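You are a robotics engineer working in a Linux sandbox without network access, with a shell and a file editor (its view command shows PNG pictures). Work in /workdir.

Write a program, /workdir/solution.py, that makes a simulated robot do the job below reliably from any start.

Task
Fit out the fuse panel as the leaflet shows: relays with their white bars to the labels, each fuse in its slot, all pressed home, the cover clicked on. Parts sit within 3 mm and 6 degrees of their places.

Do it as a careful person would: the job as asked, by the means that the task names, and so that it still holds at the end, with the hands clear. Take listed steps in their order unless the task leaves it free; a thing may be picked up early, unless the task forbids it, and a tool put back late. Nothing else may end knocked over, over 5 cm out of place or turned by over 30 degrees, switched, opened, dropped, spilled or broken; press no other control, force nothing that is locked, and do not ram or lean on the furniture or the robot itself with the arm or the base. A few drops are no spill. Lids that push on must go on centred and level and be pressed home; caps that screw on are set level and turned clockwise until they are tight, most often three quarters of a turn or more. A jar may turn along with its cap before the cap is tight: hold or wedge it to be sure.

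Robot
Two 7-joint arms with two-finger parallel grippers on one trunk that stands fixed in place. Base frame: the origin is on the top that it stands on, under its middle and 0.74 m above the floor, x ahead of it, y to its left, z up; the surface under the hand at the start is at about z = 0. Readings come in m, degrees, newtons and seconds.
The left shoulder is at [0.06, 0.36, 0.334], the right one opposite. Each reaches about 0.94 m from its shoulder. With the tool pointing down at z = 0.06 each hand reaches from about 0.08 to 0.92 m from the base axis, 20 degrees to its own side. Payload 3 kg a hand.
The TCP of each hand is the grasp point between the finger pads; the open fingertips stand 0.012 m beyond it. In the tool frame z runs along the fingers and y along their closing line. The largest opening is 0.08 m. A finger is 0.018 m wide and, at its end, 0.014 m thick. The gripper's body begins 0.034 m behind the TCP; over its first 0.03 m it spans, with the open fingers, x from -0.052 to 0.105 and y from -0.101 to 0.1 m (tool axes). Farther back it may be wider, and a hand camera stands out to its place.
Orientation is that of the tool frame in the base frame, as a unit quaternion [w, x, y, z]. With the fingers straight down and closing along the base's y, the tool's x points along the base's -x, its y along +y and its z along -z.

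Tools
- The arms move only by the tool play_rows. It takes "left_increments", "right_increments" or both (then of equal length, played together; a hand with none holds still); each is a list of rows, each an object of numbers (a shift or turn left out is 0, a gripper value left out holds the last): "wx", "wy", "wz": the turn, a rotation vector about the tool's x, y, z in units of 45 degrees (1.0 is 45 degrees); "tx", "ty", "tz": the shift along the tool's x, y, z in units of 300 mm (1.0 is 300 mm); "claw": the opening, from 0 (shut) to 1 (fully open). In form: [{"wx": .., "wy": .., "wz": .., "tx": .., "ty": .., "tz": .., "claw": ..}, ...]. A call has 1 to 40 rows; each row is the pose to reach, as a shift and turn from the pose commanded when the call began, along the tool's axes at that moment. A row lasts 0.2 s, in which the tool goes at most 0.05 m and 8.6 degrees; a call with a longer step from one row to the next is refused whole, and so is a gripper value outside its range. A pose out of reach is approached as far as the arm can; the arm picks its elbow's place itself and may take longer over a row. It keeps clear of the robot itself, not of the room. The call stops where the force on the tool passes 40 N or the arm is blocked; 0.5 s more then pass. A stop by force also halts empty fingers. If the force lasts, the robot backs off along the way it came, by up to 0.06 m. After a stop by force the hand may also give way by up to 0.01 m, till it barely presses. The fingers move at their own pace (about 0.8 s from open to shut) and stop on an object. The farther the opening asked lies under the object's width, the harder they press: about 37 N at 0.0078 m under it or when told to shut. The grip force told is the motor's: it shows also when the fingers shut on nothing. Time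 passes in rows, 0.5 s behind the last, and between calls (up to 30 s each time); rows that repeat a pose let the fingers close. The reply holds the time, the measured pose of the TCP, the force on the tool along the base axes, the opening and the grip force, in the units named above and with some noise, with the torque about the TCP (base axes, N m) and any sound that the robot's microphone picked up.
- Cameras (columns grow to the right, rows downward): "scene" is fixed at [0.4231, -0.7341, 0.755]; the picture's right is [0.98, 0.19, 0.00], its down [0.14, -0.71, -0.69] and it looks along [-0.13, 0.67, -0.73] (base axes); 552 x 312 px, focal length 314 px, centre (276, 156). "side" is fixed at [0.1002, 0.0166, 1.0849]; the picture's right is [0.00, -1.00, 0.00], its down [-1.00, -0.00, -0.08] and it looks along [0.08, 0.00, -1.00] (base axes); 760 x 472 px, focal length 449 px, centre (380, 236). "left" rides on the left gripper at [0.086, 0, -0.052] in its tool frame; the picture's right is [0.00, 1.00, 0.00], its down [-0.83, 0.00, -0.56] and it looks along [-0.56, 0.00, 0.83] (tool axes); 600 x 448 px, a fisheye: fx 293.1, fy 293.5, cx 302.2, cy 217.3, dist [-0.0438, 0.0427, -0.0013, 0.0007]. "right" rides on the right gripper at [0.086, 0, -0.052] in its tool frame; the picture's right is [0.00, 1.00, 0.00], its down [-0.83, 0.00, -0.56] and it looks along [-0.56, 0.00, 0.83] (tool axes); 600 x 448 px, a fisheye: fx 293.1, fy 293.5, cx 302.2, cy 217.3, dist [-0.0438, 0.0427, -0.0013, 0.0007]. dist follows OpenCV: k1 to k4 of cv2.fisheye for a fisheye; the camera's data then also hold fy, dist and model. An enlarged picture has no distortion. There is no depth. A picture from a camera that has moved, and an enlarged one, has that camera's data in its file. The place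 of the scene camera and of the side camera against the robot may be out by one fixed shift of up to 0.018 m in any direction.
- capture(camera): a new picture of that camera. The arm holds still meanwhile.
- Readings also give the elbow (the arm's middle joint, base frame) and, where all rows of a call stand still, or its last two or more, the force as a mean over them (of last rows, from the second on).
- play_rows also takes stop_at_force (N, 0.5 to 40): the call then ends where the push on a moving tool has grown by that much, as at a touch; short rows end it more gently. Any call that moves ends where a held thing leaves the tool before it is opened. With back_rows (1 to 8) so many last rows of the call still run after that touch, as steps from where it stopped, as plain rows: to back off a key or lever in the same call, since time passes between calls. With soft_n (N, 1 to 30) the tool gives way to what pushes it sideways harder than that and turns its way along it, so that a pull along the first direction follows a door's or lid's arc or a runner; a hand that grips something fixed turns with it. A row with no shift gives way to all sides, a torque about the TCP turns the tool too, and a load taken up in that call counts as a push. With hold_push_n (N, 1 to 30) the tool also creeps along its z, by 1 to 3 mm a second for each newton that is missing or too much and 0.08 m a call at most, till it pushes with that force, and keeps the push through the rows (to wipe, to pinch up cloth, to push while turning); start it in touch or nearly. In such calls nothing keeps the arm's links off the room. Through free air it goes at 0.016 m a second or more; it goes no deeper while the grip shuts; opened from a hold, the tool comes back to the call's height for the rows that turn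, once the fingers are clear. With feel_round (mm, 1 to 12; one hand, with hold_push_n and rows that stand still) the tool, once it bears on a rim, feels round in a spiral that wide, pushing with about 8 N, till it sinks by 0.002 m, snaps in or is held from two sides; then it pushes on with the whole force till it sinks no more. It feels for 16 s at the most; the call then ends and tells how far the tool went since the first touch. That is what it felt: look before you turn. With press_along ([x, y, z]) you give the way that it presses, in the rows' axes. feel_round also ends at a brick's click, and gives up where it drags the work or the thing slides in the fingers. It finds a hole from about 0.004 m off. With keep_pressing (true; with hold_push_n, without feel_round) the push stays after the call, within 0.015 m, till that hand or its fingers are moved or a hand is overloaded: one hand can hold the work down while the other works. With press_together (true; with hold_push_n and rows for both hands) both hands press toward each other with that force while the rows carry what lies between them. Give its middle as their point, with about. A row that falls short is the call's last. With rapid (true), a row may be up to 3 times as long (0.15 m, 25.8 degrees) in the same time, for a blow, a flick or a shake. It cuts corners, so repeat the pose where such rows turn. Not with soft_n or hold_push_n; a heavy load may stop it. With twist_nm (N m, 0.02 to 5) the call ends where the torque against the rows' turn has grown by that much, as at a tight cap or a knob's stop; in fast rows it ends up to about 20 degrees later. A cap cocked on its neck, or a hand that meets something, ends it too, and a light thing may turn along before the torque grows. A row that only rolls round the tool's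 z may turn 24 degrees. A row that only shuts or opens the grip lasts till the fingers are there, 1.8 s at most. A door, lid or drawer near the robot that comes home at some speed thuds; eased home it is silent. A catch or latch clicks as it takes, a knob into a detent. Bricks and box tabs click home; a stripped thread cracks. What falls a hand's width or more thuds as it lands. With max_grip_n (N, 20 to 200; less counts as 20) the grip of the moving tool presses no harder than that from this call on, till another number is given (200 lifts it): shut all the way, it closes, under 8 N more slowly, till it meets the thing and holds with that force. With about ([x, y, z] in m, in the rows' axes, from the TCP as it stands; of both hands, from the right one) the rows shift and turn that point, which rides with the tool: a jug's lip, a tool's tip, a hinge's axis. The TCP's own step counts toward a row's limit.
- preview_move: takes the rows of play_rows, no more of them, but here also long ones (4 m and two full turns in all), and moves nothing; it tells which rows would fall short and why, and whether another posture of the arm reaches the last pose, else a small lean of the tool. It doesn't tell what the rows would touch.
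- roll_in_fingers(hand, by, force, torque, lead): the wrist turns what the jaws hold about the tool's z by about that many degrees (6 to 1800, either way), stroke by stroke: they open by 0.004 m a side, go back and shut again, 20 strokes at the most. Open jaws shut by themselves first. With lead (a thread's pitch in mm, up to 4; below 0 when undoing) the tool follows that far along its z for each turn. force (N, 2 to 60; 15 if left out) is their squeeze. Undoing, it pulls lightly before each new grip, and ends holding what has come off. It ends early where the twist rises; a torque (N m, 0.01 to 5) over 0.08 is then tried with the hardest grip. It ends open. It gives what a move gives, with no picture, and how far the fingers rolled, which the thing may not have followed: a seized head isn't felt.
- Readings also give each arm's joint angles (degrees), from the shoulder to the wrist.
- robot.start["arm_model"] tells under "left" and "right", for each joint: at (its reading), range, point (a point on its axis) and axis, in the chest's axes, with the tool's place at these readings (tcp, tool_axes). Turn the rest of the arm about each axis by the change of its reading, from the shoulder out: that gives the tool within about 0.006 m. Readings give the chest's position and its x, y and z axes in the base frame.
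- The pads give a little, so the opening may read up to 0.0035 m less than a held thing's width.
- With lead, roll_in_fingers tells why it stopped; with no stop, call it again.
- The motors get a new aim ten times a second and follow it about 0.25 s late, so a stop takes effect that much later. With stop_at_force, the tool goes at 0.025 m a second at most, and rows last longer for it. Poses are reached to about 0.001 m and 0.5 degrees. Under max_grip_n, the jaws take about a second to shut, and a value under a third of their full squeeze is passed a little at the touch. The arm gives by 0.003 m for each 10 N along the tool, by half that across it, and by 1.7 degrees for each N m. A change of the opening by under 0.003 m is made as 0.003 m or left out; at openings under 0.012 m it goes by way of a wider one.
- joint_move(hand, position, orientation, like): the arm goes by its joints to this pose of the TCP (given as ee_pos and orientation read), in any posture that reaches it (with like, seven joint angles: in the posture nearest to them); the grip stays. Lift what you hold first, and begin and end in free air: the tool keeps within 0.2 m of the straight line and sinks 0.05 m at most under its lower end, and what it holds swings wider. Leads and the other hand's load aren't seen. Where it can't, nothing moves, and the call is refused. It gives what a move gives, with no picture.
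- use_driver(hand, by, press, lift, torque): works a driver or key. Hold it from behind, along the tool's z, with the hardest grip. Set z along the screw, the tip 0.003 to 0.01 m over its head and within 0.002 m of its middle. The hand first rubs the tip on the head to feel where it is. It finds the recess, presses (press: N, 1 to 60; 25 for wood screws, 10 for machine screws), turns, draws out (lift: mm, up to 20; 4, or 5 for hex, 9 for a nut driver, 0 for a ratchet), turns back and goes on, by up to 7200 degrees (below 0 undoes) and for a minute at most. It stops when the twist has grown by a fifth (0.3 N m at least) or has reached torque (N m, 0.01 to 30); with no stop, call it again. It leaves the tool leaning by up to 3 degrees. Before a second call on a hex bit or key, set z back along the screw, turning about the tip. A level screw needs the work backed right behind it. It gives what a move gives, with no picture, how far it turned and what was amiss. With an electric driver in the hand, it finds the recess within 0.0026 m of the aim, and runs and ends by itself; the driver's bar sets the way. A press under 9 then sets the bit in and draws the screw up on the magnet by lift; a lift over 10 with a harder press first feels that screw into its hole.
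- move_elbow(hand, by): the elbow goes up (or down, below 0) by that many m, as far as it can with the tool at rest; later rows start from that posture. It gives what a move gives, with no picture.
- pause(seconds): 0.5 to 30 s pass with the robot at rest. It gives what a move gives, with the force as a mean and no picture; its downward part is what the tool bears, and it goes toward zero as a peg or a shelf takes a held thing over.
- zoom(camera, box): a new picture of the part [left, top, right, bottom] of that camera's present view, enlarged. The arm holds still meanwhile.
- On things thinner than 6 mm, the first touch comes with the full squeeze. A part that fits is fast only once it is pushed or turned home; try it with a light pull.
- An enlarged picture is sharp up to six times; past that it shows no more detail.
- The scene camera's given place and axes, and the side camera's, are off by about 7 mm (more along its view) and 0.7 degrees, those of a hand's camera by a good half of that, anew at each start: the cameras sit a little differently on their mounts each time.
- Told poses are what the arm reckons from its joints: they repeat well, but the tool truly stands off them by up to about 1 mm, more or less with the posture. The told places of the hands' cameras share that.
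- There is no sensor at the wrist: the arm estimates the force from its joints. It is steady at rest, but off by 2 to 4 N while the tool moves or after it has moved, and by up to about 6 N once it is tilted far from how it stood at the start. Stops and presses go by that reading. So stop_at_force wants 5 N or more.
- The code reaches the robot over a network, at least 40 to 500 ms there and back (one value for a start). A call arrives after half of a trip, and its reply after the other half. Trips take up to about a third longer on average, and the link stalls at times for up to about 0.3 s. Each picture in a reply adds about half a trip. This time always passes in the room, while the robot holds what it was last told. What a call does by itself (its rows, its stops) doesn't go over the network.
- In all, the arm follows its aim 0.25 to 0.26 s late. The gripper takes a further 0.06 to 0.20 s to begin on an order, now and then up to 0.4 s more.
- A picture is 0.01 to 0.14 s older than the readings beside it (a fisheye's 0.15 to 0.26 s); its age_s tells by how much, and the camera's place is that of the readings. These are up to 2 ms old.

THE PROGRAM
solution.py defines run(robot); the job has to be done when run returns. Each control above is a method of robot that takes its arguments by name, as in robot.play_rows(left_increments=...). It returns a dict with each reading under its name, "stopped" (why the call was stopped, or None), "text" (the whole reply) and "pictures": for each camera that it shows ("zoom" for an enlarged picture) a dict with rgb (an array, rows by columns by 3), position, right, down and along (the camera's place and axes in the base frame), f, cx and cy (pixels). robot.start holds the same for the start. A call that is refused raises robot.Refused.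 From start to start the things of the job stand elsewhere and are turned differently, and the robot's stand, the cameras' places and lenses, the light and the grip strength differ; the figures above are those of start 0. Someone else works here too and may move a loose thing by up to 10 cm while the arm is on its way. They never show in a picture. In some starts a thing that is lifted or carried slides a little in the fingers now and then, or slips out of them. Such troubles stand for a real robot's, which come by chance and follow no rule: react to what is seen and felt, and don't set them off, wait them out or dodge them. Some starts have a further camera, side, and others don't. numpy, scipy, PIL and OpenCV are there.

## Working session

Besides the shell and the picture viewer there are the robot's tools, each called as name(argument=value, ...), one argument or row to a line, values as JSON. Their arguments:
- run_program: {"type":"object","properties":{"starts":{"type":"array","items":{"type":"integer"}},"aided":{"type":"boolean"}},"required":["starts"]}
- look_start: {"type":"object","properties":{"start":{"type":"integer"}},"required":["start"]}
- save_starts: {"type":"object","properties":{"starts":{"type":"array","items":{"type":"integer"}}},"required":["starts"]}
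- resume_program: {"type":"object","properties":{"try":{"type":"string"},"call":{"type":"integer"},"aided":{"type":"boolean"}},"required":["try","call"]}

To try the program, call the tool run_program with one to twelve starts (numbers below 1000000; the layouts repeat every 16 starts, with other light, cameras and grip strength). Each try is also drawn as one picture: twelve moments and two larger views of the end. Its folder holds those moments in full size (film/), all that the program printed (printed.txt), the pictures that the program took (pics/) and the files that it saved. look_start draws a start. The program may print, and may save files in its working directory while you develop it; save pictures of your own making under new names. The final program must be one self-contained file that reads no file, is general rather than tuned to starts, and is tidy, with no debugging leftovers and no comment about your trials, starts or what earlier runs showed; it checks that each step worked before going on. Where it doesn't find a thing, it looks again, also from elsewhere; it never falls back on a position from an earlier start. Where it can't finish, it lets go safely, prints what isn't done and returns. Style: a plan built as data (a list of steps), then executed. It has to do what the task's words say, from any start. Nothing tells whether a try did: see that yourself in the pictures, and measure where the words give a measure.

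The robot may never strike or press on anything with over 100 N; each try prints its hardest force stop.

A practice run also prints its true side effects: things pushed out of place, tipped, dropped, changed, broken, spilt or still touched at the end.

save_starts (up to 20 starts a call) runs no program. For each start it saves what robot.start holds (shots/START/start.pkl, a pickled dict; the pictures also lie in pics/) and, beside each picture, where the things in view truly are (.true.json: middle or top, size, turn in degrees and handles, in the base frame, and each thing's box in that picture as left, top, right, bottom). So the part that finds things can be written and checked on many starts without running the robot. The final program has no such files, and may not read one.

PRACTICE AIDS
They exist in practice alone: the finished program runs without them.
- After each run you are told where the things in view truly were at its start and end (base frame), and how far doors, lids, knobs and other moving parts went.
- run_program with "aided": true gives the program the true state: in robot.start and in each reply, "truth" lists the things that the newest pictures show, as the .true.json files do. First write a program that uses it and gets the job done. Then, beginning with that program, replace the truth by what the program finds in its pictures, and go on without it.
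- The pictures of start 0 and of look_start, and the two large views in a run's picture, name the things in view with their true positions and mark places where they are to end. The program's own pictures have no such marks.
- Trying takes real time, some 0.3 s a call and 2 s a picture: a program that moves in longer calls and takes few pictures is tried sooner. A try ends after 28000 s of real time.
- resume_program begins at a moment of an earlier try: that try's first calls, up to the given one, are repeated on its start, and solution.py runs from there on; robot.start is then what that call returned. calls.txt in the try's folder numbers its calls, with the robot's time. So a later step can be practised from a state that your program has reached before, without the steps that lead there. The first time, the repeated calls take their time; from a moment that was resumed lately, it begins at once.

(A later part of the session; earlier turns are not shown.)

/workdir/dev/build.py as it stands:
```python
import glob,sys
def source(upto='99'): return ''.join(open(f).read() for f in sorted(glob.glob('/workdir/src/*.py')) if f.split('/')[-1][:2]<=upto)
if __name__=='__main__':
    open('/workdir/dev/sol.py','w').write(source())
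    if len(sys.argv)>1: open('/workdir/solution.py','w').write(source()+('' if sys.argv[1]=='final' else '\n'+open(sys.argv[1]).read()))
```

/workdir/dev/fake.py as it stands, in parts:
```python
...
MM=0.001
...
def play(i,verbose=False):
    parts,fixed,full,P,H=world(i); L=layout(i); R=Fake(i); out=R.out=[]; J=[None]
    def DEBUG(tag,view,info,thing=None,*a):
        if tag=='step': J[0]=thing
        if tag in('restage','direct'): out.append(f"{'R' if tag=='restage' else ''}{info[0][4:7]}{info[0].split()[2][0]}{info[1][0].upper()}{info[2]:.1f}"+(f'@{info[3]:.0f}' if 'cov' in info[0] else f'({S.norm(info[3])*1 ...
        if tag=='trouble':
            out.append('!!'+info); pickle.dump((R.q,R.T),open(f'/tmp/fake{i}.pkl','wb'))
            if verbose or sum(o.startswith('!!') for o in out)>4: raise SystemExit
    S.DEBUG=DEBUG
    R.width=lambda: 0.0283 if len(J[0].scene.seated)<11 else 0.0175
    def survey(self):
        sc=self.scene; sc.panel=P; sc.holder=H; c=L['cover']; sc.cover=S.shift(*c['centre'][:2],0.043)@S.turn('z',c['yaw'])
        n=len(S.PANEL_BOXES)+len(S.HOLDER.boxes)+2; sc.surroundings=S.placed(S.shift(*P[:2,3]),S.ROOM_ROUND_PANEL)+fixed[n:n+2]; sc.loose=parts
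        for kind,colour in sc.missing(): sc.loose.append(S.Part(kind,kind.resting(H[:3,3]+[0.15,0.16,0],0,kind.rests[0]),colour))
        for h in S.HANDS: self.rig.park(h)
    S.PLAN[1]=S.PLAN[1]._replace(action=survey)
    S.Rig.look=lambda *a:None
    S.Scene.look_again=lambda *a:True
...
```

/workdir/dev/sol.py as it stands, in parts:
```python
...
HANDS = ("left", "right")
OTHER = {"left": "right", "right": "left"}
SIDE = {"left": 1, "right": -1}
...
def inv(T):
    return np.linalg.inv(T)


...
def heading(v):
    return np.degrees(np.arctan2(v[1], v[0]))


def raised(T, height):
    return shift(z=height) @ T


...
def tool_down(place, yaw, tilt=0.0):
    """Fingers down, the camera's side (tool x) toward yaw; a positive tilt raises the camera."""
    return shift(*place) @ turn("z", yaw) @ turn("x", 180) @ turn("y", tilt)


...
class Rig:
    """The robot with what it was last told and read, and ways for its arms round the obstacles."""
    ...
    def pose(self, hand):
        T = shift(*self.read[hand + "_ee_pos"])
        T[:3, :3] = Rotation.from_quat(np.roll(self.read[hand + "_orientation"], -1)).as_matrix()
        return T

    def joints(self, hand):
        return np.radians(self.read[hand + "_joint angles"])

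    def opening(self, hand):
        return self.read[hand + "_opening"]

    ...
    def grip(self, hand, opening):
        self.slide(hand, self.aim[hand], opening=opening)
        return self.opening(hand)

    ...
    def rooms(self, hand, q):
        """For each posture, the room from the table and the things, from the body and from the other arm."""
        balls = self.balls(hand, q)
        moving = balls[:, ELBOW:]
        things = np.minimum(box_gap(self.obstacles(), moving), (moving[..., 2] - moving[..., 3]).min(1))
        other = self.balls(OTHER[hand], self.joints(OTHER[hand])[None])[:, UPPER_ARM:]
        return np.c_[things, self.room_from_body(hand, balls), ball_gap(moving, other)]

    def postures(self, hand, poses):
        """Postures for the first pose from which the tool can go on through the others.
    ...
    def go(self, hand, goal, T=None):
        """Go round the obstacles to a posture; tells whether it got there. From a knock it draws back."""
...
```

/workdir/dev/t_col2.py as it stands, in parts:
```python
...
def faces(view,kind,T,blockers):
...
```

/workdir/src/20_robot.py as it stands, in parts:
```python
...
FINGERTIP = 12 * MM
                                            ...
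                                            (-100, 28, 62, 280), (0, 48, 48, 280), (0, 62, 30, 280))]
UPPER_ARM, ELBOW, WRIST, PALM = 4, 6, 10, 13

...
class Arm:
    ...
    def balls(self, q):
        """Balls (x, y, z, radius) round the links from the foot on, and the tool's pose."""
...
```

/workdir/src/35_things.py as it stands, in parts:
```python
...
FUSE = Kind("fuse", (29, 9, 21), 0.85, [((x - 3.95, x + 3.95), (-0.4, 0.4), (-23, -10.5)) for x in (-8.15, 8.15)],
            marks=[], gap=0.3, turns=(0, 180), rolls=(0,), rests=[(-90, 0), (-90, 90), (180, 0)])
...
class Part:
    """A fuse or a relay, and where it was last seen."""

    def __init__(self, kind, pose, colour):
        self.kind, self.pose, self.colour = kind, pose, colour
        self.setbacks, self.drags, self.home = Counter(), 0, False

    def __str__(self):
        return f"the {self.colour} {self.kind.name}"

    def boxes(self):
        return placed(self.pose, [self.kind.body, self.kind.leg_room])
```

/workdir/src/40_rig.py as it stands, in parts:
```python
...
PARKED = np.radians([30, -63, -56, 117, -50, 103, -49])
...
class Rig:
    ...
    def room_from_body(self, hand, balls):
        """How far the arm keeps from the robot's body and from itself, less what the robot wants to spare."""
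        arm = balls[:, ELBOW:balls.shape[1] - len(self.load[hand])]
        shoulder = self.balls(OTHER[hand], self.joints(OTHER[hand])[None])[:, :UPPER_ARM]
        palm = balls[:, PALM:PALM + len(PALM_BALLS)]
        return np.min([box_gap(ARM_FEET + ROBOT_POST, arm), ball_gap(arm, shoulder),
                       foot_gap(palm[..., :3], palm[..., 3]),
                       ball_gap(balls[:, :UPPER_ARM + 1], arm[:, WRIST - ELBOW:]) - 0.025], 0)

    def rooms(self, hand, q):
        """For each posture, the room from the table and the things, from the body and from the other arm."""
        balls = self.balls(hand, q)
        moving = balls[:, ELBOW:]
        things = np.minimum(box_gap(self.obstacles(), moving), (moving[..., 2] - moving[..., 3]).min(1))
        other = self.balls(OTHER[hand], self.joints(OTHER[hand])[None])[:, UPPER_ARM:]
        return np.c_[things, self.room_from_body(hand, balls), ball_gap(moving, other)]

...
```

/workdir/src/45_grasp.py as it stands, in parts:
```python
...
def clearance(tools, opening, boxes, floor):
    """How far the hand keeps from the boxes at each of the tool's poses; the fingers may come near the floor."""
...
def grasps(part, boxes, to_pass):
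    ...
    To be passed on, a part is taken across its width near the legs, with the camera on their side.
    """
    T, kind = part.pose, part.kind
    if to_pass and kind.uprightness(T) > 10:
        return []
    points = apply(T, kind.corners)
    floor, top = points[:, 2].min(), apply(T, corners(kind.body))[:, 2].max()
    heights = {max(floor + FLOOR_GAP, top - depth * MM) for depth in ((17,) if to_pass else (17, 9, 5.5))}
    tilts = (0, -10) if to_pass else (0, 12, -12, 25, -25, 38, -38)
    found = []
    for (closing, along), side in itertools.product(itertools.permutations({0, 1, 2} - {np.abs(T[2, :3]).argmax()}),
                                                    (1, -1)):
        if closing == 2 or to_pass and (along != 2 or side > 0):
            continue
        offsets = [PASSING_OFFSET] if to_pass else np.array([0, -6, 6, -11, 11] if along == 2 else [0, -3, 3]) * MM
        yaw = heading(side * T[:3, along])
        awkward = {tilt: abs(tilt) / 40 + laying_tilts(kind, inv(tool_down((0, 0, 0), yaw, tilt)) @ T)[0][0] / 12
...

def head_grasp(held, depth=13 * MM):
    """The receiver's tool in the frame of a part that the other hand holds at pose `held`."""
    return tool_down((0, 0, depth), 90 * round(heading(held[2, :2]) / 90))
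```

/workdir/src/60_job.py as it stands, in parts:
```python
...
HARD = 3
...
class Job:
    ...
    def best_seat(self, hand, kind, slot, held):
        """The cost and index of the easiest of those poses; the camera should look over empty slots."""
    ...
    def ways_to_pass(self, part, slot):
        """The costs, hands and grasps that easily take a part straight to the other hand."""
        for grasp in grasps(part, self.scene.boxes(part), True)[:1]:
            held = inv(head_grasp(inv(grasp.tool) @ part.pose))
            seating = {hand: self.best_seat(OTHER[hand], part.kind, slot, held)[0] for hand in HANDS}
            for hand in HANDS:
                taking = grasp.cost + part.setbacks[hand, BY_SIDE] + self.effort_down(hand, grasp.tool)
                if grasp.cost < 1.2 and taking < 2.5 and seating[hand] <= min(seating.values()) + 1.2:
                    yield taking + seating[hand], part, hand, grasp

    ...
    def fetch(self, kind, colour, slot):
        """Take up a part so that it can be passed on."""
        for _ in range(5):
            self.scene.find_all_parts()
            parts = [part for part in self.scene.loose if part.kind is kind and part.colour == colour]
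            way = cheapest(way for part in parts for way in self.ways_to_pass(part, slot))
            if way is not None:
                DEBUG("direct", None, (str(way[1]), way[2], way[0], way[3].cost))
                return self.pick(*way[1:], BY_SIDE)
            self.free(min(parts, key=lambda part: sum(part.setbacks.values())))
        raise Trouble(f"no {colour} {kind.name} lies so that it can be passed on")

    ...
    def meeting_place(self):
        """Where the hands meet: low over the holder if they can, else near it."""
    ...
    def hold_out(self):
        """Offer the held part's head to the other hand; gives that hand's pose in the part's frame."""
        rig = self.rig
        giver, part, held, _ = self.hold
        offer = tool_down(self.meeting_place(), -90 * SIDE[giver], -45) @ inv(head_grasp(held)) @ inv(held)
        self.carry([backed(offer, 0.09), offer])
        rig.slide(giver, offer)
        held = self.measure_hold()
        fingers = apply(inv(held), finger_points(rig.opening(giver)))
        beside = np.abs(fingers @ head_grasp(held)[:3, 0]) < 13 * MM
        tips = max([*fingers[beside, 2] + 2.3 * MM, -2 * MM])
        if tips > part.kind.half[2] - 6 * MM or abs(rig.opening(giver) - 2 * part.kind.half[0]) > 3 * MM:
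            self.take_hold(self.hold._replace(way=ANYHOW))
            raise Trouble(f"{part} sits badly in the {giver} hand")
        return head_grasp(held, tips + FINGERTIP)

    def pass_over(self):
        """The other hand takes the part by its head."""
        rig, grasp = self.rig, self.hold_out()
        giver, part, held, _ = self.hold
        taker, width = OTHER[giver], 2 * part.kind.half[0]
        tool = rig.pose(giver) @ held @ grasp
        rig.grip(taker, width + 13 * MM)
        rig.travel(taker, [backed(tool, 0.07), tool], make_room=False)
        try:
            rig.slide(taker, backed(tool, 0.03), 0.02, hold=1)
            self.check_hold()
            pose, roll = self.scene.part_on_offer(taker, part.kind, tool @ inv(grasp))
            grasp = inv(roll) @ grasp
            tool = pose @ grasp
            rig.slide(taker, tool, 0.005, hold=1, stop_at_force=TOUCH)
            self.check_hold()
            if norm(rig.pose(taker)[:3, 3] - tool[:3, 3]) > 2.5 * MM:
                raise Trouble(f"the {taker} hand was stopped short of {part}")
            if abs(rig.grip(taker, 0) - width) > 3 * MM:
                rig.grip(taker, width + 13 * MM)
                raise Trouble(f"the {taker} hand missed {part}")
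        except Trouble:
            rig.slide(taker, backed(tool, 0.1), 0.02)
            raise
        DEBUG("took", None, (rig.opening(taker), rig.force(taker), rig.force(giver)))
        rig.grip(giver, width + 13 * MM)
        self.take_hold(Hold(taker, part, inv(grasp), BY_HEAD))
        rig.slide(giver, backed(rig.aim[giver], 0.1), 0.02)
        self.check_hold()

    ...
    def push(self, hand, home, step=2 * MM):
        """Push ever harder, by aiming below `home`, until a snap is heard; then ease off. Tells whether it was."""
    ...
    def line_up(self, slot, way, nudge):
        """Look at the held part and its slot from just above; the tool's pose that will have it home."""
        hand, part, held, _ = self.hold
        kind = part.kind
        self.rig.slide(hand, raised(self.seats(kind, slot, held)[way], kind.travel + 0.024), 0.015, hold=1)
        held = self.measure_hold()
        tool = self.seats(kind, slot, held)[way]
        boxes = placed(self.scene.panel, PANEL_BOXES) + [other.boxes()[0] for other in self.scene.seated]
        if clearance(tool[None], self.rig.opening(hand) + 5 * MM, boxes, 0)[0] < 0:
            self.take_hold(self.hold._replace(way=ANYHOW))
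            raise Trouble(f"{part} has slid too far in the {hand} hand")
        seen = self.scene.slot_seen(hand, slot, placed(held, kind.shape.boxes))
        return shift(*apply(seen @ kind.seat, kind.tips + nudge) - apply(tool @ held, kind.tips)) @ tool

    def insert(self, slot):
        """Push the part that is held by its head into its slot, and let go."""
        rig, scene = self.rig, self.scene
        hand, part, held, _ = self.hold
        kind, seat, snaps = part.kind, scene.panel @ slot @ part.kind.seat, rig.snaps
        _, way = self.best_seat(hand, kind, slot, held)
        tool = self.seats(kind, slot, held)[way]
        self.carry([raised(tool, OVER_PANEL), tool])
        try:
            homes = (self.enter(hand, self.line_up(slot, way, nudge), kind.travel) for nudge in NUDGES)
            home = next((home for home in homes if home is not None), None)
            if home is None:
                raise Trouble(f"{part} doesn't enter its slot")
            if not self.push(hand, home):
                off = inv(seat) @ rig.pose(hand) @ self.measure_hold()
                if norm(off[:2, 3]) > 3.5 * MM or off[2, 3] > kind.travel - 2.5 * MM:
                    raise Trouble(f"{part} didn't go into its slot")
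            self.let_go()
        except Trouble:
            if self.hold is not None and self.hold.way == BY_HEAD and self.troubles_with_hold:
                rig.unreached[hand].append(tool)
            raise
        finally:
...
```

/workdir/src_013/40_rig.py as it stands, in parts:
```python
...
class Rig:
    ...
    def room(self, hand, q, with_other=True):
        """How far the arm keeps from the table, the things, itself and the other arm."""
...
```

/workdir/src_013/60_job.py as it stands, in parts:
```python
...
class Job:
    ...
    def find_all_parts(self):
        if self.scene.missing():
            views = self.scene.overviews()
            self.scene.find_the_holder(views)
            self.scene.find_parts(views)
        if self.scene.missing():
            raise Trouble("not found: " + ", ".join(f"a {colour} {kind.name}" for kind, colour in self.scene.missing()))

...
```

```bash
cd /workdir && grep -h -E " (entry|push) " runs/021_start53/log.txt | cut -c1-110 | head -30; grep -c press runs/0*/log.txt | grep -v ":0" | head; ls dev/e_*.py; cat dev/e_slip*.py 2>/dev/null | head -5
```

```text
 387.9 c155 entry ([0.39 -0.58], 0.002929, [-1.60 1.90 5.10], None)
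 390.7 c156 push ([-4.00 8.00 18.60], 0.0006706, 1, None)
 453.8 c192 entry ([0.28 0.08], 0.003863, [-4.10 -0.40 8.20], None)
 456.7 c193 push ([-5.50 -1.60 32.80], -0.000163, 1, None)
 533.1 c233 entry ([-0.21 0.50], 0.003093, [-0.80 -0.30 7.80], None)
 535.9 c234 push ([-5.30 -3.30 30.80], 0.0003075, 1, None)
 612.2 c275 entry ([0.15 -0.21], 0.003426, [-0.50 0.10 3.40], None)
 615.2 c276 push ([-3.90 7.30 18.20], -2.63e-05, 1, None)
 724.8 c333 entry ([0.37 -0.66], 0.003564, [0.50 1.40 4.20], None)
 727.8 c334 push ([-3.10 7.00 18.10], -0.0005636, 1, None)
 801.1 c374 entry ([-0.08 0.20], 0.003596, [0.50 2.00 5.20], None)
 804.1 c375 push ([-0.70 7.70 20.00], 4.069e-06, 1, None)
 908.4 c429 entry ([0.30 -0.03], 0.003821, [-0.40 1.20 4.00], None)
 911.4 c430 push ([-3.10 6.90 20.20], -0.0006205, 1, None)
 983.6 c468 entry ([0.28 -0.33], 0.004101, [0.10 0.40 4.30], None)
 986.6 c469 push ([-1.50 5.00 18.50], -0.001201, 1, None)
1045.5 c503 entry ([-0.37 0.18], 0.004361, [2.40 0.30 7.80], None)
1048.5 c504 push ([0.10 -1.80 33.80], -0.0002607, 1, None)
1157.4 c546 entry ([0.04 0.25], 0.004577, [-0.60 -3.30 3.50], None)
1160.5 c547 push ([-3.90 2.90 22.80], -0.0007773, 1, None)
1258.2 c598 entry ([0.14 0.12], 0.003675, [-0.60 2.00 6.10], None)
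1261.2 c599 push ([-3.90 5.70 24.70], -0.0003745, 1, None)
1298.3 c618 entry ([-0.19 -0.13], 0.005257, [-0.10 0.10 -2.50], None)
1301.0 c619 push ([-4.20 6.50 20.80], 0.0001425, 1, None)
dev/e_drag.py
dev/e_prev.py
dev/e_ref.py
dev/e_y.py
```

```bash
cd /workdir && python3 - <<'E'
def sub(f,a,b,n=1):
    s=open(f).read(); assert s.count(a)>=1,(f,a); open(f,'w').write(s.replace(a,b) if n==0 else s.replace(a,b,n))
f='src/35_things.py'
sub(f,'''    """A fuse or a relay, and where it was last seen."""
''','''    """A fuse or a relay, and where it was last seen. A `pinched` fuse goes to its slot held by its flat faces."""
''')
sub(f,'self.setbacks, self.drags, self.home = Counter(), 0, False','self.setbacks, self.drags, self.pinched, self.home = Counter(), 0, False, False')
f='src/45_grasp.py'
sub(f,'''    tilts = (0, -10) if to_pass else (0, 12, -12, 25, -25, 38, -38)''','''    tilts = (0, 12, -12, 25, -25, 38, -38) if not to_pass else (-20,) if part.pinched else (0, -10)''')
sub(f,'''def head_grasp(held, depth=13 * MM):
    """The receiver's tool in the frame of a part that the other hand holds at pose `held`."""
    return tool_down((0, 0, depth), 90 * round(heading(held[2, :2]) / 90))''','''def head_grasp(held, roll=0, depth=13 * MM):
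    """The taker's tool in the frame of a part that the giver holds at `held`; unrolled, its camera is on the far side."""
    return tool_down((0, 0, depth), 90 * round(heading(held[2, :2]) / 90) + roll)''')
f='src/60_job.py'
sub(f,'''            held = inv(head_grasp(inv(grasp.tool) @ part.pose))''','''            held = inv(head_grasp(inv(grasp.tool) @ part.pose, 90 * part.pinched))''')
sub(f,'''        """Take up a part so that it can be passed on."""
        for _ in range(5):
            self.scene.find_all_parts()
            parts = [part for part in self.scene.loose if part.kind is kind and part.colour == colour]
''','''        """Take up a part so that it can be passed on; to be pinched, if a hand across its width has no room."""
        across = inv(tool_down((0, 0, 13 * MM), 90))
        tight = kind is FUSE and all(self.best_seat(hand, kind, slot, across)[0] > HARD for hand in HANDS)
        for _ in range(5):
            self.scene.find_all_parts()
            parts = [part for part in self.scene.loose if part.kind is kind and part.colour == colour]
            for part in parts:
                part.pinched = tight
''')
sub(f,'''        offer = tool_down(self.meeting_place(), -90 * SIDE[giver], -45) @ inv(head_grasp(held)) @ inv(held)
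''','''        meeting = tool_down(self.meeting_place(), -90 * SIDE[giver], -55 if part.pinched else -45)
        offer = meeting @ inv(head_grasp(held)) @ inv(held)
''')
sub(f,'''        tips = max([*fingers[beside, 2] + 2.3 * MM, -2 * MM])
        if tips > part.kind.half[2] - 6 * MM or''','''        highest = part.kind.half[2] - 6 * MM
        tips = highest if part.pinched else max([*fingers[beside, 2] + 2.3 * MM, -2 * MM])
        if tips > highest or''')
sub(f,'''        return head_grasp(held, tips + FINGERTIP)''','''        return head_grasp(held, -90 * SIDE[giver] * part.pinched, tips + FINGERTIP)''')
sub(f,'''        taker, width = OTHER[giver], 2 * part.kind.half[0]
''','''        taker, width = OTHER[giver], 2 * part.kind.half[int(part.pinched)]
''')
sub(f,'''        rig.grip(giver, width + 13 * MM)
''','''        rig.grip(giver, rig.opening(giver) + 13 * MM)
''')
sub(f,'''        if clearance(tool[None], self.rig.opening(hand) + 5 * MM, boxes, 0)[0] < 0:''','''        lowest = raised(tool, (kind.travel - 4 * MM) * part.pinched)
        if clearance(lowest[None], self.rig.opening(hand) + 5 * MM, boxes, 0)[0] < 0:''')
sub(f,'''        """Push the part that is held by its head into its slot, and let go."""''','''        """Push the part that is held by its head into its slot, and let go. A pinched one is only started in."""''')
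sub(f,'''            if not self.push(hand, home):
                off''','''            if not part.pinched and not self.push(hand, home):
                off''')
sub('dev/fake.py',"""    R.width=lambda: 0.0283 if len(J[0].scene.seated)<11 else 0.0175""","""    R.width=lambda: 0.0175 if len(J[0].scene.seated)==11 else 0.0085 if J[0].hold and J[0].hold.part.pinched else 0.0283""")
sub('dev/fake.py',"""        if tag=='trouble':""","""        if tag=='took' and J[0].hold.part.pinched: out.append('PINCH%s'%np.round(J[0].rig.pose(S.OTHER[J[0].hold.hand])[:3,0],1))
        if tag=='trouble':""")
E
python3 dev/build.py; cd dev; export OMP_NUM_THREADS=1; timeout 560 python3 fake.py "[10]" 2>&1 | cut -c1-900
```

```text
10 RbrorL1.4 brorR1.0 grerR0.4 RblufL0.2 RDRAgL3.5(5cm,vs6.1) RgrerL1.4 grerR0.8 grefR2.2 PINCH[-1.  0. -0.] !!fit the green fuse: no way for the left arm blufR1.3 PINCH[-1.  0. -0.] !!fit the blue fuse: no way for the left arm RyelfL0.9 yelfR1.3 PINCH[-1.  0. -0.] orafR1.3 PINCH[-1.  0.  0.] redfR1.7 yelfR0.3 RgrefR0.2 grefR0.6 blufR0.8 coveR1.4@45 | calls 497 jm 199 short 0 88s
```

```bash
cd /workdir/dev && cat > t_f2.py <<'E'
import fake, sol as S, numpy as np
_go=S.Rig.go
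def go(self,hand,goal,T=None):
    r=_go(self,hand,goal,T)
    if not r: print('FAIL',hand,np.degrees(self.joints(hand)).round(),np.degrees(goal).round(),self.rooms(hand,np.array([self.joints(hand),goal])).round(3).tolist(),np.degrees(self.joints(S.OTHER[hand])).round(),flush=True)
    return r
S.Rig.go=go
_tr=S.Rig.travel
def tr(self,hand,poses,make_room=True):
    try: _tr(self,hand,poses,make_room)
    except S.Trouble: print('TRAVEL',hand,poses[-1][:3,3].round(3),poses[-1][:3,0].round(2),[(round(c,1),np.degrees(p[-1]).round().tolist()) for c,p in self.postures(hand,poses)[:2]]); raise
S.Rig.travel=tr
fake.play(10,True)
E
OMP_NUM_THREADS=1 python3 t_f2.py | cut -c1-400
```

```text
TRAVEL left [ 0.238 -0.351  0.06 ] [-1.  0.  0.] []
10 RbrorL1.4 brorR1.0 grerR0.4 RblufL0.2 RDRAgL3.5(5cm,vs6.1) RgrerL1.4 grerR0.8 grefR2.2 PINCH[-1.  0. -0.] !!fit the green fuse: no way for the left arm | calls 186 jm 73 short 0 59s
```

```bash
cd /workdir && python3 - <<'E'
def sub(f,a,b,n=1):
    s=open(f).read(); assert s.count(a)>=1,(f,a); open(f,'w').write(s.replace(a,b) if n==0 else s.replace(a,b,n))
f='src/40_rig.py'
sub(f,'''        shoulder = self.balls(OTHER[hand], self.joints(OTHER[hand])[None])[:, :UPPER_ARM]
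''','''        shoulder = self.balls(OTHER[hand], PARKED[None])[:, :UPPER_ARM]
''')
sub(f,'''self.joints(OTHER[hand])[None])[:, UPPER_ARM:]
        return np.c_''','''self.joints(OTHER[hand])[None])[:, SHOULDER:]
        return np.c_''')
sub('src/20_robot.py','UPPER_ARM, ELBOW, WRIST, PALM = 4, 6, 10, 13','SHOULDER, UPPER_ARM, ELBOW, WRIST, PALM = 2, 4, 6, 10, 13')
E
python3 dev/build.py; cd dev; export OMP_NUM_THREADS=1; timeout 570 python3 fake.py "[10,2,4,5,6,7]" > /tmp/a.txt 2>&1 & timeout 570 python3 fake.py "[8,9,13,14,15]" > /tmp/b.txt 2>&1; wait; cat /tmp/a.txt /tmp/b.txt | cut -c1-500
```

```text
10 RbrorL1.4 brorR1.0 grerR0.4 RblufL0.2 RDRAgL3.5(5cm,vs6.1) RgrerL1.4 grerR0.8 grefR2.2 PINCH[-1.  0. -0.] blufR1.3 PINCH[-1.  0. -0.] RyelfL0.9 yelfR1.3 PINCH[-1.  0. -0.] orafR1.3 PINCH[-1.  0.  0.] redfR1.7 yelfR0.3 RgrefR0.2 grefR0.6 blufR0.8 coveR1.4@45 | calls 499 jm 204 short 0 106s
2 RorafL3.0 brorR0.8 grerR0.3 RgrerL0.3 grerR0.8 grefR2.2 blufR0.4 yelfR0.2 orafR0.4 redfR0.3 RyelfL1.1 yelfR0.7 RgrefL1.0 grefR0.8 blufR0.4 coveR0.3@15 | calls 445 jm 167 short 0 81s
4 RDRAgL1.9(14cm,vs3.8) brorR0.4 grerR0.3 grerL1.9 grefR0.7 blufR0.5 yelfR1.0 orafR0.4 RredfR1.7 redfR0.4 RyelfL2.5 yelfR0.5 RDRAgL0.4(5cm,vs5.3) grefR0.3 blufR1.1 coveR0.3@15 | calls 433 jm 160 short 0 107s
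5 RDRArR0.6(2cm,vs99.0) RredfR0.2 brorR2.6 grerL0.8 grerL1.6 grefR0.7 RblufL0.8 blufR0.8 yelfR0.3 RorafR0.2 orafR0.6 redfR0.3 yelfL0.9 RDRAgR1.4(14cm,vs3.9) grefR0.3 RblufL1.6 blufR0.6 coveL0.5@0 | calls 448 jm 155 short 0 151s
6 RbrorL1.6 brorR0.9 grerR0.3 RgrerL1.4 grerR0.7 RDRAgR0.7(5cm,vs4.9) grefR1.1 blufR0.5 yelfR0.9 orafR0.3 RredfR0.2 redfR0.6 RyelfL0.5 yelfR0.5 RgrefL0.6 grefR0.7 RDRAbL0.9(5cm,vs3.9) RblufL0.2 blufR0.4 coveR0.6@30 | calls 491 jm 178 short 0 108s
8 RgrefR2.0 brorR0.3 grerR0.4 grerR1.0 grefR0.4 blufL0.7 yelfR1.9 RorafL0.6 orafR1.0 RredfL1.3 redfR0.7 RyelfL1.9 yelfR0.7 RgrefL1.7 grefR0.8 RblufL1.9 blufR0.9 coveL0.7@15 | calls 426 jm 125 short 0 77s
9 RgrefR0.2 brorR1.3 grerR0.3 grerL1.4 grefR0.6 blufR0.3 yelfR0.6 RorafR1.2 orafR0.6 redfR0.9 yelfR0.7 RgrefL0.3 grefR0.8 RblufR2.3 blufR0.5 coveR0.4@15 | calls 440 jm 159 short 0 68s
13 RgrefR2.4 brorR2.6 grerL3.1 RDRAgL3.3(9cm,vs6.1) RgrerL2.5 grerR0.6 grefR0.3 blufR0.3 RDRAyR1.9(5cm,vs6.5) yelfR0.8 orafR0.7 RredfL1.8 redfR0.5 RyelfL2.8 yelfR0.6 grefR1.6 blufR1.3 coveR0.6@30 | calls 455 jm 162 short 0 124s
14 RgrefL0.8 brorR0.4 RDRAgR2.1(14cm,vs3.5) grerR0.5 RgrerL0.8 grerR0.4 grefR0.4 RblufR0.5 blufR0.3 yelfR0.5 RorafL0.2 orafR0.8 redfR0.4 yelfR1.4 RgrefL0.4 grefR0.8 RblufL0.3 blufR0.4 coveR0.3@15 | calls 490 jm 187 short 0 89s
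15 RDRArL2.1(14cm,vs7.4) RgrefL2.5 RbrorL1.2 brorR0.5 grerR0.5 grerR0.6 grefR0.4 RblufL0.4 blufR0.8 yelfR1.1 orafR0.3 redfR1.6 RyelfL0.8 yelfR0.8 RgrefL0.4 grefR0.4 RblufL0.2 blufR0.8 coveR1.3@45 | calls 483 jm 181 short 0 133s
```

```bash
cd /workdir && python3 dev/build.py dev/dbg.py && cp -r src src_024
```

```text
(no output)
```

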